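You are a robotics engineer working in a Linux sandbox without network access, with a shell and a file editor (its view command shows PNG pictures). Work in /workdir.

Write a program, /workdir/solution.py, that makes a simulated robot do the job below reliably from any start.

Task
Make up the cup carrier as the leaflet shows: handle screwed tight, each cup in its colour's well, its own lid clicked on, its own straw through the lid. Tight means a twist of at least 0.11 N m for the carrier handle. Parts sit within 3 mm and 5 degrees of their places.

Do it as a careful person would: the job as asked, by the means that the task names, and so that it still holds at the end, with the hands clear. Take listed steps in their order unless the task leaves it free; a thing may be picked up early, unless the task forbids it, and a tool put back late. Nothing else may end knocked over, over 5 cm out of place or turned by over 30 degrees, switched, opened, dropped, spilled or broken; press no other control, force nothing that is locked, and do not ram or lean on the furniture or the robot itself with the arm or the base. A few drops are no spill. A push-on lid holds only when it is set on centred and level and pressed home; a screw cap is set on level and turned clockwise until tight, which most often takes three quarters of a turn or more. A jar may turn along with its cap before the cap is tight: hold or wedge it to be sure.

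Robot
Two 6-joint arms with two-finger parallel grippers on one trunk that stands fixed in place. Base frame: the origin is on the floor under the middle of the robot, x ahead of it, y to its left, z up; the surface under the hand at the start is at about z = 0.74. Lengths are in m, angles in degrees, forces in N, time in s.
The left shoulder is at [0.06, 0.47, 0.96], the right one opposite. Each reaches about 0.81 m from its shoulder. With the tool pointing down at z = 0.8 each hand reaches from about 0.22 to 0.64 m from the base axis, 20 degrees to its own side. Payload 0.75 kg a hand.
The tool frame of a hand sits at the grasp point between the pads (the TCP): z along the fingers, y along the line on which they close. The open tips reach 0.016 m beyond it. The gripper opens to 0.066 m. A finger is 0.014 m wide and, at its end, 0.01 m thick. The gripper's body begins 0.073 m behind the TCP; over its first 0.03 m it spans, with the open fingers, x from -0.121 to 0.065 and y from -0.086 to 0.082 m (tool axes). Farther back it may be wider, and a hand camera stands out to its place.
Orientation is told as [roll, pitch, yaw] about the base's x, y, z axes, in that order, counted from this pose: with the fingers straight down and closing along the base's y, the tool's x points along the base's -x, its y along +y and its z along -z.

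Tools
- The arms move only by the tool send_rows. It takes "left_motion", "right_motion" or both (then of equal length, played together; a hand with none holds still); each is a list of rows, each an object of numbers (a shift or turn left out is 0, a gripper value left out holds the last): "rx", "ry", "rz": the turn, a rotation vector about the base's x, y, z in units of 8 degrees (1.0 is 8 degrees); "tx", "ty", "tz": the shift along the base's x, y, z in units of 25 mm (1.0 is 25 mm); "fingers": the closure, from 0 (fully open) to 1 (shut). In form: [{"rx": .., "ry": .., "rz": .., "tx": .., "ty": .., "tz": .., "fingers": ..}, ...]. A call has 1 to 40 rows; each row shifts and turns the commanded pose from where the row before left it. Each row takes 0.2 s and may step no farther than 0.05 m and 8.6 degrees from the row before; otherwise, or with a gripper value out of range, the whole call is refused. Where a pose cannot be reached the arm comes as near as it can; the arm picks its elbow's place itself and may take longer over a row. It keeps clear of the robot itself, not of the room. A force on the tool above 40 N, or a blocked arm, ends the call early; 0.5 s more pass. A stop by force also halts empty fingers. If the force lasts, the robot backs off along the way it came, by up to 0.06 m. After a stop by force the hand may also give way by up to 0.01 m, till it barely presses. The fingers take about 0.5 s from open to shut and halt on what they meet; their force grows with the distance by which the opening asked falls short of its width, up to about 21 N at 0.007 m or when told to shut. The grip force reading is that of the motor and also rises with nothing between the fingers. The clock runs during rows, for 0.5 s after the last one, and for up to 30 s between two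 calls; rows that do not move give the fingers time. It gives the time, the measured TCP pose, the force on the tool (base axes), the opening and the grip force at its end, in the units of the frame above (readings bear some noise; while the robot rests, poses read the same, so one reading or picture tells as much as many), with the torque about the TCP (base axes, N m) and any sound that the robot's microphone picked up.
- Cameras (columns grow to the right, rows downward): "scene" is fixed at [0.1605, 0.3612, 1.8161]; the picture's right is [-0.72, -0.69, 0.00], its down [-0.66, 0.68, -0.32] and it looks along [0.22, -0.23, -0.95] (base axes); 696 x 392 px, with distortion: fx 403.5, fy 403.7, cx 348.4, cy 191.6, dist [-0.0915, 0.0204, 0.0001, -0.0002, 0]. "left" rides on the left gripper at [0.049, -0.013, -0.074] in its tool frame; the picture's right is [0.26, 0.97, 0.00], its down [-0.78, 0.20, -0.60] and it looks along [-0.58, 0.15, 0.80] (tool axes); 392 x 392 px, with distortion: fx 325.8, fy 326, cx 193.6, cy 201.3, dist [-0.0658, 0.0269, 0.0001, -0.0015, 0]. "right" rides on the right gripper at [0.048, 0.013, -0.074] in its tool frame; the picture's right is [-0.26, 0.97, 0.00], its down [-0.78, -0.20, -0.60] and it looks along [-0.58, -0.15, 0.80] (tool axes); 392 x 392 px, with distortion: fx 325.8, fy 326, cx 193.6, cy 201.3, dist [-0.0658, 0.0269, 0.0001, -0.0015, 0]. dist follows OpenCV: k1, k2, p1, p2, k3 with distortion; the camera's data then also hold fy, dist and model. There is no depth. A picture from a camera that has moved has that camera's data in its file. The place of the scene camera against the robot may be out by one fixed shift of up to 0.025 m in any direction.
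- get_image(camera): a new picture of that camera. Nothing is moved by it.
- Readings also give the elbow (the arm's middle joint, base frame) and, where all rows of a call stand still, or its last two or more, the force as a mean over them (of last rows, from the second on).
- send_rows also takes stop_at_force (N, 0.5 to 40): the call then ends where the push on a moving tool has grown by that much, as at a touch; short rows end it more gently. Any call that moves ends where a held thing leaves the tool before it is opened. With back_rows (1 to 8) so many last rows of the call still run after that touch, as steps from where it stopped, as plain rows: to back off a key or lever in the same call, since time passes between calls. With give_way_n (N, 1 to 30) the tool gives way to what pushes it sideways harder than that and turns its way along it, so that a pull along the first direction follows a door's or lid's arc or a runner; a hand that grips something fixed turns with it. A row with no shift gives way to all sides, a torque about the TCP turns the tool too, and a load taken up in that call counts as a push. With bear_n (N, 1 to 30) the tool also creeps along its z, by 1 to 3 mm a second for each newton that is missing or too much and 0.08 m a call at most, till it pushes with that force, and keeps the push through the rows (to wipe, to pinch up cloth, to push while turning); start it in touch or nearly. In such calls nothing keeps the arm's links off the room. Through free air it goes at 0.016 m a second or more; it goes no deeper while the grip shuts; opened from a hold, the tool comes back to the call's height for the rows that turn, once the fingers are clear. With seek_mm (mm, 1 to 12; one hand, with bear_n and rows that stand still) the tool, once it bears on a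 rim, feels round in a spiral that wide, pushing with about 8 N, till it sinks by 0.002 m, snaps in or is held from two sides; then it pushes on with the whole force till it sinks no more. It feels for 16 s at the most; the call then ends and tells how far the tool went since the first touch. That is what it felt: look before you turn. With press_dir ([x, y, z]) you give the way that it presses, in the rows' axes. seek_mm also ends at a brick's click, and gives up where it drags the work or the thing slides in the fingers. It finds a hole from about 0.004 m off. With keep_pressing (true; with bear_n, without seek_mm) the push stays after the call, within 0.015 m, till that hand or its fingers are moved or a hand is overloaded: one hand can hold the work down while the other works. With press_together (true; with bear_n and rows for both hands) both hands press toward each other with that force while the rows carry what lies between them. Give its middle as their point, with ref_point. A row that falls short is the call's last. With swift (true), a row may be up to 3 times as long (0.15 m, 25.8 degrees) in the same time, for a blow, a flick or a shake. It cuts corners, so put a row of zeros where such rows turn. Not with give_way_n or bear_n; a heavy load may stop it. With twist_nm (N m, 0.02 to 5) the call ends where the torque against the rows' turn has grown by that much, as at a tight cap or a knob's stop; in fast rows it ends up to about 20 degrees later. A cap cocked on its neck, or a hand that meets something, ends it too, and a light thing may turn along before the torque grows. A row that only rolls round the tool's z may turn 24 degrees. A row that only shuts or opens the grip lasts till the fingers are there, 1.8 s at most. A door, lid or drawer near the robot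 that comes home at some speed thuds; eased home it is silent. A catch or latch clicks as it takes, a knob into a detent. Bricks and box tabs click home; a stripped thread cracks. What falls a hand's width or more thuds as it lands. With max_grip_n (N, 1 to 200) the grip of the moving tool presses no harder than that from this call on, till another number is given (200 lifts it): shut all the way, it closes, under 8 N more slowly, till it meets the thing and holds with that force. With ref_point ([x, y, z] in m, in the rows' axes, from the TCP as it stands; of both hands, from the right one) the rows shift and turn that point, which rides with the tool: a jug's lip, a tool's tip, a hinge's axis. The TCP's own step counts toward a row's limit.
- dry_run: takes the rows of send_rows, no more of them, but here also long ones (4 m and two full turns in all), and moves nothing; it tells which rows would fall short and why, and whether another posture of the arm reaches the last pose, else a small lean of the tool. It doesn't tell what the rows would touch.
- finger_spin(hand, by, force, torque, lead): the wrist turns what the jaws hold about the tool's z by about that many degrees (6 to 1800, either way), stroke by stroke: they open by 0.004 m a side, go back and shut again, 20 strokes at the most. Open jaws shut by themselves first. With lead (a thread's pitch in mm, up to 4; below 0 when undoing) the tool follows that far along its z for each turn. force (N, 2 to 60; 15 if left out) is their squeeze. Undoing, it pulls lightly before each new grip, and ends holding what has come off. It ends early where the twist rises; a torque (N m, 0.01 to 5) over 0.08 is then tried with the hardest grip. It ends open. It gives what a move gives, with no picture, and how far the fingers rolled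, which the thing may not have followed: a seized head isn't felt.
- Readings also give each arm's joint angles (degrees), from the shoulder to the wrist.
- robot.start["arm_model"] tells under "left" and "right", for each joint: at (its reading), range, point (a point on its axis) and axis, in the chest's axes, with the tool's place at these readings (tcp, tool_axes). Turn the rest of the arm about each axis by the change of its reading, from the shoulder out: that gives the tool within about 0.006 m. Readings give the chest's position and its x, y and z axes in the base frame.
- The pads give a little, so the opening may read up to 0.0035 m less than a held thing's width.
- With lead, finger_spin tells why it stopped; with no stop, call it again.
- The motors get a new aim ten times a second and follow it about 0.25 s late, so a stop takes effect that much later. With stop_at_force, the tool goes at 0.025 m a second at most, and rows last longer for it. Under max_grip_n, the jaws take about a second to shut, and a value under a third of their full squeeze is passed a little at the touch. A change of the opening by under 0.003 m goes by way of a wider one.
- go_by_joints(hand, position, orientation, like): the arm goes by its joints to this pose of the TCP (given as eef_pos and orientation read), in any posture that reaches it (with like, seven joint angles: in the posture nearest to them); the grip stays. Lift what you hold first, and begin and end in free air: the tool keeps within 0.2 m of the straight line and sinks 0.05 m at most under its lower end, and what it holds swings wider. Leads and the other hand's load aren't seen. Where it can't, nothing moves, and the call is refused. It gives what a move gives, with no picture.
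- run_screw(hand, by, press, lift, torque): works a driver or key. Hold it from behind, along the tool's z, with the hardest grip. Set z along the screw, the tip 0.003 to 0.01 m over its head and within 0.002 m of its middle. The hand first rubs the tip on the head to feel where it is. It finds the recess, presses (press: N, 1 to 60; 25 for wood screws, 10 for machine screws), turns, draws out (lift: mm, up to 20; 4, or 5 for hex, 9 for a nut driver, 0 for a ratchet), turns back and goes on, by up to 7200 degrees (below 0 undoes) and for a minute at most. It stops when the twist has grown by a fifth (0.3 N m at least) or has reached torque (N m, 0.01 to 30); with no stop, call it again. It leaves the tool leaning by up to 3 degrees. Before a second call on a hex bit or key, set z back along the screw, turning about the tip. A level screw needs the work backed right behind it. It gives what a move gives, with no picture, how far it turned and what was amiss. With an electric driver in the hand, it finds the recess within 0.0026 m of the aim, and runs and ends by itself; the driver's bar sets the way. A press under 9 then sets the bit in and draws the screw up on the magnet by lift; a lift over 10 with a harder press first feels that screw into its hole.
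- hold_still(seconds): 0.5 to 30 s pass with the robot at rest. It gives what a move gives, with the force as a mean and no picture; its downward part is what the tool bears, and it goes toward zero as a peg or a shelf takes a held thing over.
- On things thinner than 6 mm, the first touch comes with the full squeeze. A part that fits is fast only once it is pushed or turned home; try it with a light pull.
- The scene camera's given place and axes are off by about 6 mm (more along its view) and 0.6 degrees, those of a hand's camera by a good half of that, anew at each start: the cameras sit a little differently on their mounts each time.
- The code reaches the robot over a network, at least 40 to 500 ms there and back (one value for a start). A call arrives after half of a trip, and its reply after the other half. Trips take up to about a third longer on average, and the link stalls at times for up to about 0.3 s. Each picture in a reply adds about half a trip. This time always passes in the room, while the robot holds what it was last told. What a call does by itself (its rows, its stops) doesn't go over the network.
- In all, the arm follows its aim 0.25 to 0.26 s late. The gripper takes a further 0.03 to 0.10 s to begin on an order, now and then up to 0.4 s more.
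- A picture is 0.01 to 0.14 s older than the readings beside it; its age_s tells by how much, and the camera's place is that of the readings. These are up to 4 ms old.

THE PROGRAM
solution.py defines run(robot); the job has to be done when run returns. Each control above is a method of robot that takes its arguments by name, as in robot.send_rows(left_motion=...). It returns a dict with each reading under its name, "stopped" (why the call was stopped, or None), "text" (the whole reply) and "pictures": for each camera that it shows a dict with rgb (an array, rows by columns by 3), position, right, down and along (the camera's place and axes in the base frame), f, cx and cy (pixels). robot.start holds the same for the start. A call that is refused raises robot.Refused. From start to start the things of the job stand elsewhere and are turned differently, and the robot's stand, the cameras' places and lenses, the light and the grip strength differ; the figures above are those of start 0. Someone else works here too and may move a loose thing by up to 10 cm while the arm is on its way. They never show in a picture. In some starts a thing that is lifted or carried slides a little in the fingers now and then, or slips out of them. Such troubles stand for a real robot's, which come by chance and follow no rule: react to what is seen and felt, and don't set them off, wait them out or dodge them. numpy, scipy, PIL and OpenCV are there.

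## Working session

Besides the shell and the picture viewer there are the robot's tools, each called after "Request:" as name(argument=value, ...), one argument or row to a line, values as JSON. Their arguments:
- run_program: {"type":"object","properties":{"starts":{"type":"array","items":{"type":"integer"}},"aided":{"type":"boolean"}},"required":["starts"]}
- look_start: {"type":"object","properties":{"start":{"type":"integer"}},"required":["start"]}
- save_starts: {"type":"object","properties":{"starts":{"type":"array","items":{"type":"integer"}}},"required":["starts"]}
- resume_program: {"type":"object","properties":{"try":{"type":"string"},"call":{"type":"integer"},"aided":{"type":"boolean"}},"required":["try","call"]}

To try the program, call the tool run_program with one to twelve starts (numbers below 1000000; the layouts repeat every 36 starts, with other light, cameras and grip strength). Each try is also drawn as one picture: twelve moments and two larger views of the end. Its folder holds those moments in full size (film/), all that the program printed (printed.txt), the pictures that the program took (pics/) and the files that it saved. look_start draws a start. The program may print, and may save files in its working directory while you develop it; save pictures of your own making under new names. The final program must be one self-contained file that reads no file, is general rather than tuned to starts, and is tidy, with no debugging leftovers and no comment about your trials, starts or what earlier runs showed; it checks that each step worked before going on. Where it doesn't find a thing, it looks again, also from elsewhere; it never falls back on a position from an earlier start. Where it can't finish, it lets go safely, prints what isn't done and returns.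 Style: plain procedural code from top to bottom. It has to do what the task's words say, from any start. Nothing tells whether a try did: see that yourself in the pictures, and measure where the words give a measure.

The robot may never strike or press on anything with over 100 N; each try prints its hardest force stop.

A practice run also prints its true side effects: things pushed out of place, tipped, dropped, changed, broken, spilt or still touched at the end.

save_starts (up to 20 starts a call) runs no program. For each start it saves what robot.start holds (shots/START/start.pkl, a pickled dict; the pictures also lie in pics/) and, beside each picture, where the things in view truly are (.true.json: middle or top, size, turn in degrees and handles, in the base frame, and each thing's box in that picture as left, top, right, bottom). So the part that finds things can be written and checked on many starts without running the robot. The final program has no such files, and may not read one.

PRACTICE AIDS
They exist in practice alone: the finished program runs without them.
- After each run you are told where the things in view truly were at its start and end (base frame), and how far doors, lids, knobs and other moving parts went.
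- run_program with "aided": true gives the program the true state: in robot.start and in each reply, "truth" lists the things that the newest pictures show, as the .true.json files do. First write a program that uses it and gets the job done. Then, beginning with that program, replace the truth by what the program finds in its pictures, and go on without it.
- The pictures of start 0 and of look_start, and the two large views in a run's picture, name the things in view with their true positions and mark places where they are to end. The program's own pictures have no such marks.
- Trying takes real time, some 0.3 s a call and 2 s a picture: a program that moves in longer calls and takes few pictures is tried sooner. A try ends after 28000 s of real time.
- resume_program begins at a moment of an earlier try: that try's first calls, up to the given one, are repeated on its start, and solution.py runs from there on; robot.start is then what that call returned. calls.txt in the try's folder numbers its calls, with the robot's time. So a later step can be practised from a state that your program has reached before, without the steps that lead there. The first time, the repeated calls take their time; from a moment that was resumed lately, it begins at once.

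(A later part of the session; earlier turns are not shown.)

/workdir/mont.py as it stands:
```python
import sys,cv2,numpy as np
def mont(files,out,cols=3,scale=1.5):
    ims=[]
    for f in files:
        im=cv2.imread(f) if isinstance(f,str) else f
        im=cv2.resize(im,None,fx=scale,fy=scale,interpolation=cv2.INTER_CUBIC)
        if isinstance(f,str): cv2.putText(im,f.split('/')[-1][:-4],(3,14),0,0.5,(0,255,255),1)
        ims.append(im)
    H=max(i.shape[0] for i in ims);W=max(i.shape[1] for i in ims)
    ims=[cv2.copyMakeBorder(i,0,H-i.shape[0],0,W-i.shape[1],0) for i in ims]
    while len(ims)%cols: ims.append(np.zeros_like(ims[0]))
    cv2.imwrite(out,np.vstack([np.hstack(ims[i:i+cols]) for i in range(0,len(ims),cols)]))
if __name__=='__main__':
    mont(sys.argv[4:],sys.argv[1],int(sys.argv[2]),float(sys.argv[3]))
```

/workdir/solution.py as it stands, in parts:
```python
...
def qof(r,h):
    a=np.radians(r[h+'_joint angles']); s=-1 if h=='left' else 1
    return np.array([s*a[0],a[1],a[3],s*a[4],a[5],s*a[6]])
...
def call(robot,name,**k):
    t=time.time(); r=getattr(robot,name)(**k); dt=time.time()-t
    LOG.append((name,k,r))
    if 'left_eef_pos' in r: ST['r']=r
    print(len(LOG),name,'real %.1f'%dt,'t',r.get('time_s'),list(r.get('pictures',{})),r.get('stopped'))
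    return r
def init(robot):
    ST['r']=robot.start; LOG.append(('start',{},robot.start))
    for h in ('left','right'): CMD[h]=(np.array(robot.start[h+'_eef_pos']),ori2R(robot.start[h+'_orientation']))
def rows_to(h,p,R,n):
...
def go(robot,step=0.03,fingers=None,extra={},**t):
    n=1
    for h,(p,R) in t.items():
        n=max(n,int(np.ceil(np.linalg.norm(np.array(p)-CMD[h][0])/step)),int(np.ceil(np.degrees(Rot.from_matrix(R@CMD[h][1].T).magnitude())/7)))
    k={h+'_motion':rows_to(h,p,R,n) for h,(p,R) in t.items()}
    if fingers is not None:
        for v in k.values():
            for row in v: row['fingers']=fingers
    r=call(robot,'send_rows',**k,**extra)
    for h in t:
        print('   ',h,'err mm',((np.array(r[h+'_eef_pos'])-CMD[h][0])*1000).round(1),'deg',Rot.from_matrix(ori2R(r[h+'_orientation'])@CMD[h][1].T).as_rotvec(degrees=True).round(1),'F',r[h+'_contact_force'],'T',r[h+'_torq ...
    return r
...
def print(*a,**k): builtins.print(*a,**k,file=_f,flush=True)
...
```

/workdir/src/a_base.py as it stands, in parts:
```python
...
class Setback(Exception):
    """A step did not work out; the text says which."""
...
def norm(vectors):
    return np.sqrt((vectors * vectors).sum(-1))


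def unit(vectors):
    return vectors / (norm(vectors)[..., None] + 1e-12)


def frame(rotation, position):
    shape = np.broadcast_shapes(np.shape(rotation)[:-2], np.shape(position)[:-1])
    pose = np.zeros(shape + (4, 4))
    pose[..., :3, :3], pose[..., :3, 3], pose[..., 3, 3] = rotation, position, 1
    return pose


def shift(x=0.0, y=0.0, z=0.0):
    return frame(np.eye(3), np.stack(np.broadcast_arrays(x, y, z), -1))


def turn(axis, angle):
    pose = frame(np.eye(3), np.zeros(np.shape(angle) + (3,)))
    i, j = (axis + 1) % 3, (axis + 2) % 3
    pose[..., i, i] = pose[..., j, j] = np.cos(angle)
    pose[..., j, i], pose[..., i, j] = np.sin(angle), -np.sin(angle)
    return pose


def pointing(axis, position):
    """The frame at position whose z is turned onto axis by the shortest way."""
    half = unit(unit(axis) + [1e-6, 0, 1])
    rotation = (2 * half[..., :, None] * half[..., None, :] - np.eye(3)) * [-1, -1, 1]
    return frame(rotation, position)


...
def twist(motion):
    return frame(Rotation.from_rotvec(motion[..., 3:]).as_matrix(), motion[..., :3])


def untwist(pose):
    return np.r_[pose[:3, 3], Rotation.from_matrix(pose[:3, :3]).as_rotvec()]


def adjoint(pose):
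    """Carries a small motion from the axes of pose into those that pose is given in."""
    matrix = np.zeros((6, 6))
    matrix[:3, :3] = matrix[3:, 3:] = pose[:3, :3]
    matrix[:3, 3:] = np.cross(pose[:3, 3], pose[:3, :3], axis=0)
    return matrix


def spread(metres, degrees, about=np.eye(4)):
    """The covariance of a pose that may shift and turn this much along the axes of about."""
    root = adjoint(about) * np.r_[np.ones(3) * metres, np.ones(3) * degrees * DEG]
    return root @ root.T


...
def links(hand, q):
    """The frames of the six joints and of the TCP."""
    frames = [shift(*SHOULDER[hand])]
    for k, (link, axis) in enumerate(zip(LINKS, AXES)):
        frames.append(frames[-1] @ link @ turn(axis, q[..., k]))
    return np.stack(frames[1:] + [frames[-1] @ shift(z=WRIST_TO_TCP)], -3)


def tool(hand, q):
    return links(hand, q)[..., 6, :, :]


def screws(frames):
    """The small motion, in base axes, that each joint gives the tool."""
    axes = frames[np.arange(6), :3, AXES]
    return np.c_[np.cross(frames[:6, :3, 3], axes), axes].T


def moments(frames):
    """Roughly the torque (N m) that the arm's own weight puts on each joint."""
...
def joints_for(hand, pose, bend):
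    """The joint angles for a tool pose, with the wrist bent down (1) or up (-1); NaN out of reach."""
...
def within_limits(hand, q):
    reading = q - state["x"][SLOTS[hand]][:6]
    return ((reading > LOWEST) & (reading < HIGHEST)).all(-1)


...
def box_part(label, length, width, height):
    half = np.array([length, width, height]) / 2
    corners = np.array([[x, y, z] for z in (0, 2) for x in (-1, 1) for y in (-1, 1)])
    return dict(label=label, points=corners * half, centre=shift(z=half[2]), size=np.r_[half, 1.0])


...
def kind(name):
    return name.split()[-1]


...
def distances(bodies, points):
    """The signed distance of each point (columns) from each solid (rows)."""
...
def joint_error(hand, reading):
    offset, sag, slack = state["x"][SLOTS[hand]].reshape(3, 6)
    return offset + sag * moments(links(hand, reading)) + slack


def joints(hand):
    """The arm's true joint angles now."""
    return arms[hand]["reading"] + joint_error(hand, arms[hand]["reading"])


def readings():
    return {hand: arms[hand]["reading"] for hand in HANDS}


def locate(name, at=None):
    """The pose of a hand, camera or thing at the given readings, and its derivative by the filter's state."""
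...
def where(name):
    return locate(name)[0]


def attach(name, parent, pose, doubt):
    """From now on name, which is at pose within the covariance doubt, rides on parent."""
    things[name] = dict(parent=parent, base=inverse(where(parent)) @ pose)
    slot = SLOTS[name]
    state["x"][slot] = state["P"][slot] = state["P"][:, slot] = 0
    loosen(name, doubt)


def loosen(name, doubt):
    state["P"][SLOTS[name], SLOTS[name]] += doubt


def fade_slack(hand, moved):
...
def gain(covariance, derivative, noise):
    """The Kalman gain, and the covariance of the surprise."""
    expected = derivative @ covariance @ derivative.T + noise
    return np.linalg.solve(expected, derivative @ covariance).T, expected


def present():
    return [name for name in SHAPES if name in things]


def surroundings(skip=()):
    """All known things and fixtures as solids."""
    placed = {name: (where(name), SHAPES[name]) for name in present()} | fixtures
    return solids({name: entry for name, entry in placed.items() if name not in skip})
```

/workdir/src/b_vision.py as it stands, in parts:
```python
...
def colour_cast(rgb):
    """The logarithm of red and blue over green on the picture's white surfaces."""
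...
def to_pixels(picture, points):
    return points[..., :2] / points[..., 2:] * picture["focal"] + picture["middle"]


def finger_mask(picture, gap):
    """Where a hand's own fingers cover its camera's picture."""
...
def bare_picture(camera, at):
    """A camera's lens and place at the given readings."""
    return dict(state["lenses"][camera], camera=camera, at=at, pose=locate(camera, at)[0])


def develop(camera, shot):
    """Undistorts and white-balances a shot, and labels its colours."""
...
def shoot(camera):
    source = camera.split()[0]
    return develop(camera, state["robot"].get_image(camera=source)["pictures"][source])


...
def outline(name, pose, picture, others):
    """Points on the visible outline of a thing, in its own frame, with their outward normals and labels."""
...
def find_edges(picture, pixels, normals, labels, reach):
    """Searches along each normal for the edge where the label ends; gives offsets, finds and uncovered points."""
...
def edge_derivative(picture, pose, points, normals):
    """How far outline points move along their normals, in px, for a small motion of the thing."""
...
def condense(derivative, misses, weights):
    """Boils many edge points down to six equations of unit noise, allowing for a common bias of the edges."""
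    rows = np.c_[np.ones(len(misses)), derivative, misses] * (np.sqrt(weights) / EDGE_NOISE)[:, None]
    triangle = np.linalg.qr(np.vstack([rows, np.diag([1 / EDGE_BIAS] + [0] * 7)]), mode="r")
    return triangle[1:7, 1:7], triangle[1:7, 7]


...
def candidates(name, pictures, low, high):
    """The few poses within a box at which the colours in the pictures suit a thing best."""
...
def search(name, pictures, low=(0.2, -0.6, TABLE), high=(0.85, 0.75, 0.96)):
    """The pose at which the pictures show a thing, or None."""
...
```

```bash
cd /workdir; cat > src/c_motion.py <<'E'


# ---------------------------------------------------------------- driving the arms

TOOL_DOWN = np.diag([-1.0, 1.0, -1.0])
# A joint stops short of its command by a constant, a share of its load and its friction.
LAG = np.array([[0, -0.9, -0.43, 0, -0.08, 0], [0] * 6, [0.12, 0.7, 0.52, 0.25, 0.27, 0.1]]).T * DEG
LAG_DOUBT = np.array([[0.1, 0.6, 0.4, 0.1, 0.2, 0.1], [0, 0.15, 0.15, 0.3, 0.3, 0], [0.08, 0.25, 0.2, 0.15, 0.15, 0.08]]).T * DEG
STIFFNESS = np.array([60, 265, 227, 20, 80, 15])    # N m / rad


def note(reply):
    """Takes over the readings of a reply; the tool's pose refines the coarser joint angles."""
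    state["reply"] = reply
    for hand, sign in zip(HANDS, (-1, 1)):
        q = np.array(reply[hand + "_joint angles"])[[0, 1, 3, 4, 5, 6]] * [sign, 1, 1, sign, 1, sign] * DEG
        frames = links(hand, q)
        rotation = Rotation.from_euler("xyz", reply[hand + "_orientation"], degrees=True).as_matrix() @ TOOL_DOWN
        miss = untwist(inverse(frames[6]) @ frame(rotation, reply[hand + "_eef_pos"]))
        trust = np.repeat([3.0, 1.0], 3)
        motions = adjoint(inverse(frames[6])) @ screws(frames) * trust[:, None]
        q += np.linalg.solve(motions.T @ motions + np.eye(6), motions.T @ (miss * trust))
        moved = norm(q - arms[hand].get("reading", q))
        if moved > 0.05 * DEG:
            fade_slack(hand, moved)
        arms[hand].update(reading=q, gap=reply[hand + "_finger_gap"])
    return reply


def lag_terms(hand, reading, direction):
    return np.c_[np.ones(6), moments(links(hand, reading)), direction * np.ones(6)]


def command_for(hand, reading, direction):
    """The pose to command so that joints that move in this direction stop at reading."""
    return tool(hand, reading + (arms[hand]["lag"] * lag_terms(hand, reading, direction)).sum(1))


def learn_lag(hand, wanted, direction):
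    """Corrects the lag model of the joints that have clearly moved."""
    arm = arms[hand]
    terms = lag_terms(hand, wanted, direction)
    for joint in np.flatnonzero(np.abs(direction) == 1):
        arm["lag doubt"][joint, 0, 0] += (0.03 * DEG) ** 2
        weights, expected = gain(arm["lag doubt"][joint], terms[[joint]], (0.08 * DEG) ** 2)
        arm["lag"][joint] += weights[:, 0] * np.clip(wanted[joint] - arm["reading"][joint], -0.5 * DEG, 0.5 * DEG)
        arm["lag doubt"][joint] -= weights @ expected @ weights.T


def send(hand, poses, **options):
    """Leads the commanded pose through poses, one row or more each; gives the reason if it was stopped."""
    arm, rows = arms[hand], []
    for pose in poses:
        step = np.r_[(pose - arm["command"])[:3, 3] / 0.025, untwist(pose @ inverse(arm["command"]))[3:] / (8 * DEG)]
        count = int(max(norm(step[:3]) / 1.9, norm(step[3:]) / 1.05)) + 1
        rows += [dict(zip(("tx", "ty", "tz", "rx", "ry", "rz"), (step / count).tolist()))] * count
        arm["command"] = pose
    for first in range(0, len(rows), 40):
        reply = note(state["robot"].send_rows(**{hand + "_motion": rows[first:first + 40]}, **options))
        if reply["stopped"]:
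            arm.update(command=command_for(hand, arm["reading"], 0), in_step=False)
            return reply["stopped"]
    return None


def restate_command(hand):
    """In free air, commands a pose outright, for the rows that follow to count from."""
    arm = arms[hand]
    arm.update(command=command_for(hand, arm["reading"], 0), in_step=True)
    orientation = Rotation.from_matrix(arm["command"][:3, :3] @ TOOL_DOWN).as_euler("xyz", degrees=True)
    try:
        note(state["robot"].go_by_joints(hand=hand, position=arm["command"][:3, 3].tolist(), orientation=orientation.tolist(),
                                         like=state["reply"][hand + "_joint angles"]))
    except state["robot"].Refused:
        arm["in_step"] = False


def follow(hand, path, free=True, **options):
    """Moves through true joint angles, one set a row, and leaves the joints resting amid their friction."""
    wanted = np.array([q - joint_error(hand, q - state["x"][SLOTS[hand]][:6]) for q in path])
    steps = np.diff(np.vstack([arms[hand]["reading"], wanted]), axis=0)
    directions = np.clip(steps / (0.03 * DEG), -1, 1)
    late = np.clip(steps[-3:].sum(0) / (0.03 * DEG), -1, 1)
    commands = [command_for(hand, q, direction) for q, direction in zip(wanted[:-1], directions)]
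    stopped = send(hand, commands + [command_for(hand, wanted[-1], late)] * 3 + [command_for(hand, wanted[-1], 0)], **options)
    if stopped and not options:
        raise Setback(f"the {hand} arm was stopped: {stopped}")
    if free and not stopped:
        learn_lag(hand, wanted[-1], late * (np.abs(steps[-3:].sum(0)) > 0.15 * DEG))
    return stopped


def eased(count):
    """count steps from 0 to 1 that start and end gently."""
    speeds = np.minimum(np.minimum(np.arange(count), np.arange(count)[::-1]) + 0.5, 2)
    return np.cumsum(speeds) / speeds.sum()


def trace(hand, poses):
    """The joint angles for a series of tool poses, in the arm's present posture."""
    now = joints(hand)
    path = joints_for(hand, poses, np.sign(now[4]))
    if np.isnan(path).any() or np.abs(np.diff(np.vstack([now, path]), axis=0)).max() > 30 * DEG:
        raise Setback(f"the {hand} arm cannot reach")
    return path


def glide(hand, goal, step=0.012, **options):
    """Moves the tool in a straight line."""
    start = where(hand)
    way = untwist(inverse(start) @ goal)
    count = int(max(norm(way[:3]) / step, norm(way[3:]) / (4 * DEG)) * 1.2 + 1.5)
    return follow(hand, trace(hand, start @ twist(eased(count)[:, None] * way)), **options)


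def set_fingers(hand, gap):
    """Opens the fingers to gap, or with gap 0 shuts them with their full force."""
    note(state["robot"].send_rows(**{hand + "_motion": [dict(fingers=float(np.clip(1 - gap / OPEN, 0, 1)))] * 2}))


# ---------------------------------------------------------------- keeping clear

CLOSE = 0.008    # the least room at a working pose
WIDE = 0.028     # the room kept on the way
# Balls (x, y, z, radius) in the tool's frame. Those at the fingertips are too small, as these may come closer.
FINGER_BALLS = np.array([[x, y, z, r] for xs, y, z, r in [
    ((-1, 5), 5, 11, -2), ((-1, 6), 6, 1, 1), ((-4, 8), 8, -11, 4), ((-7, 9), 11, -25, 7),
    ((-11, 11), 16, -42, 12), ((-15, 15), 17, -60, 14)] for x in xs]) / 1000
PALM_BALLS = np.array([[x, y, -88, 18] for x in (-22, 12) for y in range(-69, 70, 23)] + [
    [-10, 0, -125, 36], [51, -13, -83, 20], [35, -10, -105, 18], [-95, 0, -117, 31], [-62, 0, -120, 28],
    [0, 0, -165, 42], [0, 0, -200, 42]]) / 1000
ARM_SHARES = np.linspace(0, 0.8, 5)[:, None]
ARM_RADII = np.repeat([0.06, 0.045, 0.038], [1, 4, 5])


def load(hand):
    """The name of what the hand holds, or None."""
    return next((name for name in present() if things[name]["parent"] == hand), None)


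def thing_balls(name):
    """Small balls that line a thing's surface."""
    balls = []
    for part in SHAPES[name]:
        radius, half = part["size"][0], part["size"][2]
        angles = np.linspace(0, 2 * np.pi, 8 if radius > 0.007 else 1, endpoint=False)
        for z in np.linspace(0.004 - half, half - 0.004, int(half / 0.011) + 1):
            balls += [[(radius - 0.004) * np.cos(a), (radius - 0.004) * np.sin(a), part["centre"][2, 3] + z, 0.004] for a in angles]
    return np.array(balls)


def hand_balls(hand, pose, gap):
    """The centres and radii of balls that cover a hand."""
    balls = np.vstack([FINGER_BALLS, FINGER_BALLS * [1, -1, 1, 1], PALM_BALLS * [1, 1 if hand == "left" else -1, 1, 1]])
    opening = np.outer(np.repeat([0.5, -0.5, 0], [len(FINGER_BALLS)] * 2 + [len(PALM_BALLS)]), [0, 1, 0])
    return put(pose, balls[:, :3] + np.asarray(gap)[..., None, None] * opening), balls[:, 3]


def arm_balls(hand, q, gap):
    """The same for the whole arm; the upper arm and forearm come last."""
    frames = links(hand, q)
    centres, radii = hand_balls(hand, frames[..., 6, :, :], gap)
    shoulder, elbow, wrist = (frames[..., k, None, :3, 3] for k in (1, 2, 4))
    return (np.concatenate([centres, shoulder + (elbow - shoulder) * ARM_SHARES, elbow + (wrist - elbow) * ARM_SHARES], -2),
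            np.r_[radii, ARM_RADII])


def ball_gaps(first, first_radii, second, second_radii):
    """The least distance between two sets of balls."""
    squares = (first ** 2).sum(-1)[..., :, None] + (second ** 2).sum(-1)[..., None, :] - 2 * first @ np.swapaxes(second, -1, -2)
    return (np.sqrt(np.abs(squares)) - first_radii[:, None] - second_radii).min((-1, -2))


def obstacles(hand, skip=(), other_arm=True):
    """What a hand has to keep clear of, and the balls of its load."""
    held, other = load(hand), OTHER[hand]
    scene = dict(solids=surroundings([held, *skip]), load=np.zeros((0, 4)), arm=None)
    if held and held not in skip:
        scene["load"] = thing_balls(held)
        scene["load"][:, :3] = put(inverse(where(hand)) @ where(held), scene["load"][:, :3])
    if other_arm:
        scene["arm"] = arm_balls(other, joints(other), arms[other]["gap"])
    return scene


def room(hand, q, scene, gap=None):
    """The distance from the arm and its load to the nearest obstacle, for each row of joint angles."""
    gap = np.broadcast_to(arms[hand]["gap"] if gap is None else gap, len(q))
    if len(q) > 200:
        return np.concatenate([room(hand, q[k:k + 200], scene, gap[k:k + 200]) for k in range(0, len(q), 200)])
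    centres, radii = arm_balls(hand, q, gap)
    own = ball_gaps(centres[:, :-12], radii[:-12], centres[:, -10:], radii[-10:]) + 0.015
    centres = np.concatenate([centres, put(tool(hand, q), scene["load"][:, :3])], 1)
    radii = np.r_[radii, scene["load"][:, 3]]
    nearest = distances(scene["solids"], centres.reshape(-1, 3)).min(0).reshape(centres.shape[:2])
    least = np.minimum((np.minimum(nearest, centres[..., 2] - TABLE) - radii).min(1), own)
    return np.minimum(least, ball_gaps(centres, radii, *scene["arm"])) if scene["arm"] else least


# ---------------------------------------------------------------- paths

LEVERS = np.array([0.5, 0.5, 0.4, 0.15, 0.22, 0.1])    # m of the hand's travel for a joint's radian


def route(hand, goal):
    """Joint angles between which straight moves lead clear of everything to goal."""
    scene, ends = obstacles(hand), np.array([joints(hand), goal])
    at_ends = room(hand, ends, scene)

    def advance(start, end):
        """How far the way is clear from start to end, and whether that is all of it."""
        line = np.linspace(start, end, int(norm((end - start) * LEVERS) / 0.015) + 2)
        needed = (at_ends - 0.002 + 0.1 * norm((line[:, None] - ends) * LEVERS)).min(1).clip(None, WIDE)
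        blocked = np.flatnonzero(room(hand, line, scene) < needed)
        return (line[max(blocked[0] - 2, 0)], False) if len(blocked) else (end, True)

    def grow(tree, target):
        branch = min(tree, key=lambda branch: norm((branch[-1] - target) * LEVERS))
        reached, arrived = advance(branch[-1], target)
        tree.append(branch + [reached])
        return arrived

    trees = [[[ends[0]]], [[ends[1]]]]
    joined = grow(trees[0], goal)
    for attempt in range(500):
        if joined:
            break
        tree, opposite = trees[attempt % 2], trees[1 - attempt % 2]
        raised = np.array([0, -0.2, -0.2, 0, 0, 0]) + chance.normal(0, 0.2 + min(attempt / 150, 0.6), 6) * [0.6, 0.6, 0.6, 1, 1, 1]
        middle = ends[attempt % 2] + (ends[1 - attempt % 2] - ends[attempt % 2]) * chance.random() ** 2
        offset = state["x"][SLOTS[hand]][:6]
        grow(tree, np.clip(middle + raised, LOWEST + offset, HIGHEST + offset))
        joined = grow(opposite, tree[-1][-1])
    if not joined:
        raise Setback(f"no clear way for the {hand} arm")
    path = trees[0][-1][:-1] + trees[1][-1][::-1]
    for _ in range(25 if len(path) > 2 else 0):
        first, second = np.sort(chance.choice(len(path) - 1, 2, replace=False))
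        cut = [path[k] + (path[k + 1] - path[k]) * chance.random() for k in (first, second)]
        if advance(*cut)[1]:
            path = path[:first + 1] + cut + path[second + 1:]
    corners = [path[0]]
    while len(path) > 1:
        path = path[next((k for k in range(len(path) - 1, 1, -1) if advance(path[0], path[k])[1]), 1):]
        corners.append(path[0])
    return corners


def travel(hand, goal):
    """Takes the arm to true joint angles, round whatever is in the way."""
    for _ in range(3):
        if not arms[hand]["in_step"]:
            restate_command(hand)
        corners, path = route(hand, goal), []
        for start, end in zip(corners, corners[1:]):
            poses = tool(hand, np.linspace(start, end, 11))
            steps = np.array([untwist(step) for step in inverse(poses[:-1]) @ poses[1:]])
            rows = max(norm(steps[:, :3]).max() / 0.035, norm(steps[:, 3:]).max() / (7.5 * DEG), np.abs(end - start).max() / (100 * DEG))
            path += list(start + eased(int(10 * rows) + 3)[:, None] * (end - start))
        follow(hand, path)
        if np.abs(joints(hand) - goal).max() < 5 * DEG:
            return
    raise Setback(f"the {hand} arm does not get to its goal")


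def park(hand):
    """Moves an arm up and to its own side."""
    side = 1 if hand == "left" else -1
    goal = np.array([side * 5, -35, 115, 0, 85, 0]) * DEG
    if norm((joints(hand) - goal) * LEVERS) > 0.05:
        travel(hand, goal)


# ---------------------------------------------------------------- choosing views

def offset_derivative(name, base, key, at=None):
    """How the filter's state moves name against base at the frame key; tilts count as at 5 cm."""
    derivative = adjoint(inverse(key)) @ (locate(name, at)[1] - locate(base, at)[1])
    return derivative * np.array([1, 1, 0.5, 0.05, 0.05, 0])[:, None]


def doubt_of(derivative, covariance):
    return np.sqrt(np.trace(derivative @ covariance @ derivative.T))


def foresee(hand, q, names):
    """The filter's covariance as a picture of these things from the joint angles q would leave it."""
    other = OTHER[hand]
    picture = bare_picture(hand + " camera", readings() | {hand: q - joint_error(hand, q)})
    fingers, eye = finger_mask(picture, arms[hand]["gap"]), picture["pose"][:3, 3]
    centres, radii = arm_balls(other, joints(other), arms[other]["gap"])
    eye_derivative, covariance = locate(picture["camera"], picture["at"])[1], state["P"]
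    for name in names:
        pose, derivative = locate(name, picture["at"])
        points, normals, labels = outline(name, pose, picture, surroundings([name]))
        rays = put(pose, points) - eye
        along = (rays @ (centres - eye).T / (rays * rays).sum(1)[:, None]).clip(0, 1)
        clear = (norm(along[..., None] * rays[:, None] - (centres - eye)) > radii + 0.005).all(1)
        columns, rows = to_pixels(picture, put(inverse(picture["pose"]) @ pose, points)).astype(int).T
        weights = (clear & ~fingers[rows, columns]) * np.where(labels == PLAIN, 0.2, 0.6)
        if weights.sum() > 12:
            matrix, _ = condense(edge_derivative(picture, pose, points, normals), 0 * weights, weights)
            weights, expected = gain(covariance, matrix @ adjoint(inverse(pose)) @ (derivative - eye_derivative),
                                     np.eye(6) + matrix @ SHAPE_NOISE @ matrix.T)
            covariance = covariance - weights @ expected @ weights.T
    return covariance


def viewpoints(hand, target, near, far, count=1500):
    """Clear joint angles from which the hand's camera faces target, the handiest first."""
    ways = unit(chance.normal(size=(count, 3)))
    ways[:, 2] = np.abs(ways[:, 2])
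    eyes = pointing(-ways, target + ways * chance.uniform(near, far, (count, 1))) @ turn(2, chance.uniform(0, 2 * np.pi, count))
    q = joints_for(hand, eyes @ inverse(things[hand + " camera"]["base"]), 1)
    q = q[within_limits(hand, q) & (q[:, 4] > 15 * DEG) & (np.abs(q[:, 3]) < 120 * DEG)]
    q = q[room(hand, q, obstacles(hand)) > WIDE] if len(q) else q
    return q[np.argsort(norm((q - joints(hand)) * LEVERS))]


def go_to_view(hand, target, names, derivative, near=0.13, far=0.35):
    """Takes the hand's camera to where seeing these things tells most about derivative. False if nowhere."""
    views = viewpoints(hand, target, near, far)
    views = views[np.unique((np.linspace(0, 0.99, 36) ** 2 * len(views)).astype(int))] if len(views) else views
    costs = [doubt_of(derivative, foresee(hand, q, names)) * (1 + 0.3 * norm((q - joints(hand)) * LEVERS)) for q in views]
    for best in np.argsort(costs)[:3]:
        try:
            travel(hand, views[best])
            return True
        except Setback:
            continue
    return False
E
cat > src/d_survey.py <<'E'


# ---------------------------------------------------------------- getting to know the table

PARTS = ["handle"] + [f"{colour} {part}" for part in ("cup", "lid", "straw") for colour in COLOURS]


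def begin(robot):
    """Sets up the arms, the cameras and the filter from the readings at the start."""
    for table in (state, arms, things, fixtures):
        table.clear()
    state.update(robot=robot, x=np.zeros(STATES), P=np.zeros((STATES, STATES)), lenses={}, casts={})
    for hand in HANDS:
        arms[hand] = {"lag": LAG.copy(), "lag doubt": LAG_DOUBT[:, :, None] ** 2 * np.eye(3), "in_step": False}
    note(robot.start)
    for camera, parent in zip(CAMERAS, HANDS + (None,)):
        shot = robot.start["pictures"][camera.split()[0]]
        axes = Rotation.from_matrix(np.array([shot["right"], shot["down"], shot["along"]]).T).as_matrix()
        attach(camera, parent, frame(axes, shot["position"]), 0)
        state["lenses"][camera] = dict(focal=np.array([shot["f"], shot["fy"]]), middle=np.array([shot["cx"], shot["cy"]]),
                                       shape=shot["rgb"].shape[:2])
        state["casts"][camera] = [colour_cast(shot["rgb"])]
    forget_calibration()
    for hand in HANDS:
        arms[hand]["command"] = command_for(hand, arms[hand]["reading"], 0)
    fixtures["trunk"] = (shift(-0.1, 0, 0), [box_part(DARK, 0.55, 1.2, 0.86)])


def forget_calibration():
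    state["P"][:] = 0
    for hand in HANDS:
        state["P"][SLOTS[hand], SLOTS[hand]] = np.diag(np.r_[OFFSET, SAG, SLACK] ** 2)
        loosen(hand + " camera", spread(0.0035, 0.5))
    loosen("scene camera", spread(0.02, 0.7))


def flat_doubt(name):
    """The covariance of a thing that is only known to lie flat on the table about here."""
    return spread([0.03, 0.03, 0.0002], [0.1, 0.1, 10], SHAPES[name][0]["centre"])


def sight_carrier(picture):
    """Finds the carrier in one picture of a camera that may still be far out, and feeds the filter."""
    if "carrier" in things and observe("carrier", picture):
        return True
    picture["pose"] = locate(picture["camera"], picture["at"])[0]
    for guess in candidates("carrier", [picture], (0.2, -0.25, TABLE), (0.75, 0.45, TABLE + PLATE)):
        result = fit("carrier", guess, spread(0.03, 6), [picture], 12)
        if result["share"] > 0.6 and result["seen"] > 50:
            if "carrier" not in things:
                attach("carrier", None, guess, flat_doubt("carrier"))
            return bool(observe("carrier", picture, result["pose"]))
    return False


def calibrate():
    """Learns the errors of arms and cameras from views of the carrier, high above everything. Gives the pictures."""
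    fixtures["unknown"] = (shift(0.7, 0.1, TABLE), [box_part(PLAIN, 1.0, 2.0, 0.23)])
    fixtures["leaflet"] = (shift(1.1, 0.1, TABLE), [box_part(PLAIN, 0.9, 2.0, 0.29)])
    for hand in HANDS:
        lifted = where(hand)
        lifted[2, 3] = max(lifted[2, 3], 1.04)
        if not np.isnan(joints_for(hand, lifted, 1)).any():
            glide(hand, lifted, 0.03, free=False)
    for hand in sorted(HANDS, key=lambda hand: -abs(where(hand)[1, 3])):
        park(hand)
    pictures = [shoot("scene camera")]
    used = [picture for picture in pictures if sight_carrier(picture)]
    for hand in HANDS:
        working = viewpoints(hand, np.array([0.45, SHOULDER[hand][1] / 3, 0.8]), 0.3, 0.4)[::8]
        seen = 0
        for _ in range(12):
            if "carrier" in things:
                derivative = np.vstack([offset_derivative(hand, "carrier", tool(hand, q) @ shift(z=0.1), {hand: q}) for q in working])
                go_to_view(hand, where("carrier")[:3, 3], ["carrier"], derivative, 0.3, 0.5)
            else:
                travel(hand, viewpoints(hand, chance.normal([0.45, 0.1, TABLE], [0.05, 0.08, 0]), 0.4, 0.5)[0])
            pictures.append(shoot(hand + " camera"))
            if sight_carrier(pictures[-1]):
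                used.append(pictures[-1])
                seen += 1
            if seen == 6:
                break
        if seen < 4:
            raise Setback(f"the {hand} camera does not find the carrier")
        park(hand)
    # The first pictures were weighed round a poor estimate, so all are weighed again.
    forget_calibration()
    loosen("carrier", flat_doubt("carrier"))
    for before, picture in zip(used[:1] + used, used):
        for hand in HANDS:
            fade_slack(hand, norm(picture["at"][hand] - before["at"][hand]))
        observe("carrier", picture, locate("carrier")[0])
    return pictures


def survey_views(hand, targets):
    """Pictures of spots on the table from high up, each from two sides."""
    pictures = []
    for target in targets:
        taken = []
        for _ in range(2):
            views = viewpoints(hand, np.array(target), 0.3, 0.45)
            ways = unit((tool(hand, views) @ things[hand + " camera"]["base"])[:, :3, 3] - target)
            costs = norm((views - joints(hand)) * LEVERS) + 2 * np.abs(ways[:, 2] - 0.8)
            costs += sum(4 * (ways @ way - 0.7).clip(0) for way in taken)
            if len(views):
                travel(hand, views[costs.argmin()])
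                taken.append(ways[costs.argmin()])
                pictures.append(shoot(hand + " camera"))
                for name in present():
                    observe(name, pictures[-1])
    return pictures


def take_stock(names, pictures, **box):
    """Searches the pictures for those of these things that are not known, and notes the ones found."""
    for name in names:
        pose = None if name in things else search(name, pictures, **box)
        if pose is not None:
            attach(name, None, pose, spread(0.002, 2, SHAPES[name][0]["centre"]))


def survey(pictures):
    """Finds all parts, and what else stands among them."""
    x, y = where("carrier")[:2, 3]
    for hand, side in zip(HANDS, (1, -1)):
        pictures += survey_views(hand, [(x - 0.03, y + side * 0.3, 0.78), (x + 0.15, y + side * 0.36, 0.78)])
        park(hand)
    pictures.append(shoot("scene camera"))
    take_stock(["tray"] + PARTS, pictures)
    for name in present():
        for picture in pictures[1:] if name != "carrier" else []:
            observe(name, picture)
    return pictures
E
cat > build.py <<'E'
import sys,glob
# python3 build.py [extra files]: src/*.py + extras -> solution.py
parts=sorted(glob.glob('/workdir/src/*.py'))+sys.argv[1:]
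open('/workdir/solution.py','w').write(''.join(open(p).read() for p in parts))
E
cat > dev/wrap.py <<'E'


# ======== dev wrapper (not in the final program)
import pickle as _pk, time as _tm, builtins as _bi, traceback as _tb, copy as _cp, os as _os
np.set_printoptions(precision=2, suppress=True, linewidth=200)
_logf = None
_REC = []
_TRUTH = {}
_T0 = _tm.time()
def L(*a):
    global _logf
    if _logf is None: _logf = open('log.txt', 'w')
    _bi.print('[%d %.0fs]' % (len(_REC), _tm.time() - _T0), *a, file=_logf, flush=True)
def snapshot():
    return _cp.deepcopy(dict(state={k: v for k, v in state.items() if k not in ('robot', 'reply')}, arms=arms, things=things, fixtures=fixtures))
class _Robot:
    def __init__(s, robot): s.r = robot; s.start = robot.start; s.Refused = robot.Refused
    def __getattr__(s, name):
        def f(**k):
            r = getattr(s.r, name)(**k)
            rec = dict(name=name, k=k, r={a: b for a, b in r.items() if a != 'text'}, text=r.get('text', '')[-400:])
            _REC.append(rec)
            if name == 'get_image':
                rec['snap'] = snapshot()
                for t in r.get('truth', []): _TRUTH.setdefault(t['name'], []).append((len(_REC), t))
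            if r.get('stopped'): L('STOP', r['stopped'])
            for key in r:
                if 'sound' in key or 'heard' in key: L('SOUND', r[key])
            return r
        return f
_TN = {'carrier': 'cup carrier', 'handle': 'carrier handle', 'cup': 'juice cup', 'lid': 'cup lid', 'straw': 'cup straw', 'tray': 'scrap tray'}
_HALF = {'carrier': .023, 'handle': .1, 'cup': .059, 'lid': .011, 'straw': .0875, 'tray': .015}
def truth_error(name):
    T = where(name); c = put(T, np.array([[0, 0, _HALF[kind(name)]]]))[0]
    tilt = np.degrees(np.arccos(np.clip(T[2, 2], -1, 1)))
    l = _TRUTH.get(_TN[kind(name)], [])
    if not l: return '%s tilt %.1f' % (c * 1e3, tilt)
    n, t = min(l, key=lambda e: norm(np.array(e[1]['centre']) - c) + 0.0005 * min(len(_REC) - e[0], 30))
    return '%s err %s tilt %.1f/%s yaw %s age %d' % ((c * 1e3).round(1), ((c - t['centre']) * 1e3).round(1), tilt, t['tilt'], t['yaw'], len(_REC) - n)
def report():
    for name in present(): L('  ', name, things[name]['parent'], truth_error(name))
_observe = observe
def observe(name, picture, guess=None):
    r = _observe(name, picture, guess)
    if r is not None: L('    obs', picture['camera'][:5], name, r, '%.2f/%d' % _LASTFIT[0], truth_error(name))
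    return r
_fit = fit
_LASTFIT = [(0, 0)]
def fit(*a):
    r = _fit(*a); _LASTFIT[0] = (r['share'], r['seen']); return r
_follow = follow
def follow(hand, path, free=True, **o):
    r = _follow(hand, path, free, **o)
    L('  move', hand, len(path), 'err', (where(hand) - tool(hand, path[-1]))[:3, 3] * 1e3, 'dq', (joints(hand) - path[-1]) / DEG, 'q', (joints(hand) / DEG).round(), 'F', state['reply'][hand + '_contact_force'])
    return r
def wrapped(job):
    def run(robot):
        global _T0
        _T0 = _tm.time()
        try: job(_Robot(robot))
        except Exception:
            L(_tb.format_exc()); _bi.print(_tb.format_exc()[-600:])
        report(); _REC.append(dict(name='end', snap=snapshot(), start=robot.start))
        _pk.dump(_REC, open('rec.pkl', 'wb'))
    return run
E
cat > exp/x1.py <<'E'
def job(robot):
    begin(robot)
    pictures = calibrate()
    for h in HANDS: L(h, 'offs', state['x'][SLOTS[h]].reshape(3,6)/DEG, 'mount', state['x'][SLOTS[h+' camera']]*1e3, 'lag', arms[h]['lag'].T/DEG)
    survey(pictures)
    for h in HANDS: L(h, 'offs', state['x'][SLOTS[h]].reshape(3,6)/DEG, 'mount', state['x'][SLOTS[h+' camera']]*1e3, 'lag', arms[h]['lag'].T/DEG)
run = wrapped(job)
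E
python3 build.py dev/wrap.py exp/x1.py; cat > dev/t10.py <<'E'
import sys,pickle,time,os
os.chdir('/tmp'); sys.path.insert(0,'/workdir')
import numpy as np
import solution as S
from solution import *
class R: Refused=Exception
for s in range(0,40):
    r=R(); r.start=pickle.load(open(f'/workdir/shots/{s}/start.pkl','rb'))
    begin(r); t=time.time()
    pic=develop('scene camera',r.start['pictures']['scene'])
    ok=sight_carrier(pic)
    print(s,ok,S._LASTFIT[0],where('carrier')[:3,3]*1e3 if ok else '',round(time.time()-t,1))
E
python3 dev/t10.py
```

```text
0 False (np.float64(0.3944954128440367), np.float64(109.0))  0.9
1 False (np.float64(0.5094339622641509), np.float64(106.0))  0.7
2 False (np.float64(0.47560975609756095), np.float64(82.0))  0.7
3 True (np.float64(0.84472049689441), np.float64(161.0)) [362.05 145.06 740.  ] 0.7
4 False (np.float64(0.11504424778761062), np.float64(113.0))  0.7
5 False (np.float64(0.1), np.float64(160.0))  0.7
6 True (np.float64(0.8208955223880597), np.float64(134.0)) [487.77  -6.75 740.  ] 0.7
7 False (np.float64(0.26785714285714285), np.float64(112.0))  0.7
8 False (np.float64(0.30612244897959184), np.float64(98.0))  0.6
9 True (np.float64(0.6814159292035398), np.float64(113.0)) [477.95 -42.66 740.  ] 0.4
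10 False (np.float64(0.13131313131313133), np.float64(99.0))  0.6
11 False (np.float64(0.5258620689655172), np.float64(116.0))  0.6
12 True (np.float64(0.8295454545454546), np.float64(176.0)) [431.81 225.08 740.  ] 0.4
13 True (np.float64(0.8157894736842105), np.float64(114.0)) [448.35  71.38 740.  ] 0.5
14 True (np.float64(0.6985294117647058), np.float64(136.0)) [610.42  29.69 740.  ] 0.4
15 True (np.float64(0.8), np.float64(140.0)) [467.08 160.74 740.  ] 0.4
16 False (np.float64(0.3888888888888889), np.float64(126.0))  0.4
17 False (np.float64(0.17355371900826447), np.float64(121.0))  0.4
18 True (np.float64(0.5845070422535211), np.float64(142.0)) [434.49 184.17 740.  ] 0.4
19 True (np.float64(0.8920863309352518), np.float64(139.0)) [434.81  -3.72 740.  ] 0.4
20 False (np.float64(0.25190839694656486), np.float64(131.0))  0.4
21 True (np.float64(0.7619047619047619), np.float64(126.0)) [516.06 -29.55 740.  ] 0.4
22 False (np.float64(0.11650485436893204), np.float64(103.0))  0.4
23 True (np.float64(0.7338709677419355), np.float64(124.0)) [465.36 -42.46 740.  ] 0.4
24 True (np.float64(0.7582417582417582), np.float64(91.0)) [497.58  69.24 740.  ] 0.4
25 True (np.float64(0.7142857142857143), np.float64(133.0)) [471.12 173.39 740.  ] 0.4
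26 True (np.float64(0.8278145695364238), np.float64(151.0)) [380.97 124.04 740.  ] 0.4
27 True (np.float64(0.55), np.float64(120.0)) [412.02 103.9  740.  ] 0.4
28 True (np.float64(0.6792452830188679), np.float64(106.0)) [472.17  36.37 740.  ] 0.4
29 False (np.float64(0.15126050420168066), np.float64(119.0))  0.5
30 False (np.float64(0.164021164021164), np.float64(189.0))  0.5
31 False (np.float64(0.5662650602409639), np.float64(83.0))  0.4
32 True (np.float64(0.8133333333333334), np.float64(150.0)) [484.97 -10.77 740.  ] 0.4
33 False (np.float64(0.07575757575757576), np.float64(132.0))  0.8
34 False (np.float64(0.1484375), np.float64(128.0))  0.6
35 True (np.float64(0.7707006369426752), np.float64(157.0)) [491.1   17.17 740.  ] 0.5
36 False (np.float64(0.07975460122699386), np.float64(163.0))  0.5
37 True (np.float64(0.6220472440944882), np.float64(127.0)) [451.65  -4.13 740.  ] 0.5
38 True (np.float64(0.8116883116883117), np.float64(154.0)) [462.92  25.68 740.  ] 0.4
39 False (np.float64(0.08), np.float64(150.0))  0.5
```

```bash
cd /workdir; cat > dev/show.py <<'E'
import sys,pickle,time,os,copy
os.chdir('/tmp'); sys.path.insert(0,'/workdir')
import numpy as np, cv2
import solution as S
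from solution import *
from mont import mont
PAL=np.array([[128,128,128],[0,0,255],[0,255,0],[255,0,0],[0,140,200],[0,0,0]],np.uint8)
def draw(pic,items,s=2,gain=1.3,labels=False,edges=True):
    im=PAL[pic['labels']] if labels else (pic['rgb']*gain).clip(0,255).astype(np.uint8)[:,:,::-1]
    im=cv2.resize(im,None,fx=s,fy=s,interpolation=cv2.INTER_NEAREST if labels else cv2.INTER_CUBIC)
    for name,T in items:
        P,n,l=outline(name,T,pic,surroundings([name]))
        if not len(P): continue
        uv=to_pixels(pic,put(inverse(pic['pose'])@T,P)); off,found,bare=find_edges(pic,uv,n,l,2.5)
        for u,o,f,b in zip(uv,off,found,bare):
            c=(255,255,0) if not b else (0,255,255) if f and abs(o)<1 else (255,0,255)
            cv2.circle(im,tuple(((u+.5)*s-.5).round().astype(int)),1,c,-1)
    return im
def crop(im,pic,p,s,half):
    u=(to_pixels(pic,put(inverse(pic['pose']),np.array([p])))[0]*s).astype(int)
    im=cv2.copyMakeBorder(im,half,half,half,half,0); u=u.clip(0,np.array(im.shape[1::-1])-2*half)
    return im[u[1]:u[1]+2*half,u[0]:u[0]+2*half]
def restore(snap):
    snap=copy.deepcopy(snap)
    for k,t in (('state',state),('arms',arms),('things',things),('fixtures',fixtures)): t.clear(); t.update(snap[k])
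def load_rec(run): return pickle.load(open(f'/workdir/runs/{run}/rec.pkl','rb'))
def picture_at(rec,i):
    "state just before call i (1-based as in log.txt) and its picture"
    e=rec[i-1]; restore(e['snap']); c=e['k']['camera']
    return develop(c+' camera',e['r']['pictures'][c])
def pics(rec): return [i+1 for i,e in enumerate(rec) if e['name']=='get_image']
E
cat > dev/t11.py <<'E'
from show import *
import json
class R: Refused=Exception
ims=[]
for s in (1,2,4,5,7,8,10,11,16,17,18,20,22,27,29,30,31,33):
    r=R(); r.start=pickle.load(open(f'/workdir/shots/{s}/start.pkl','rb'))
    begin(r); pic=develop('scene camera',r.start['pictures']['scene'])
    c=[t for t in json.load(open(f'/workdir/shots/{s}/pics/000_scene.true.json'))['things'] if t['name']=='cup carrier']
    if not c: continue
    rs=[fit("carrier", g, spread(0.03, 6), [pic], 12) for g in candidates("carrier", [pic], (0.2, -0.25, TABLE), (0.75, 0.45, TABLE + PLATE))]
    b=max(rs,key=lambda r:r['share'])
    for lab in (0,1): ims.append(crop(draw(pic,[('carrier',b['pose'])] if not lab else [],2,labels=lab),pic,c[0]['centre'],2,110))
mont(ims,'/workdir/v/a.png',8,1)
E
cd dev; python3 t11.py
```

```text
(no output)
```

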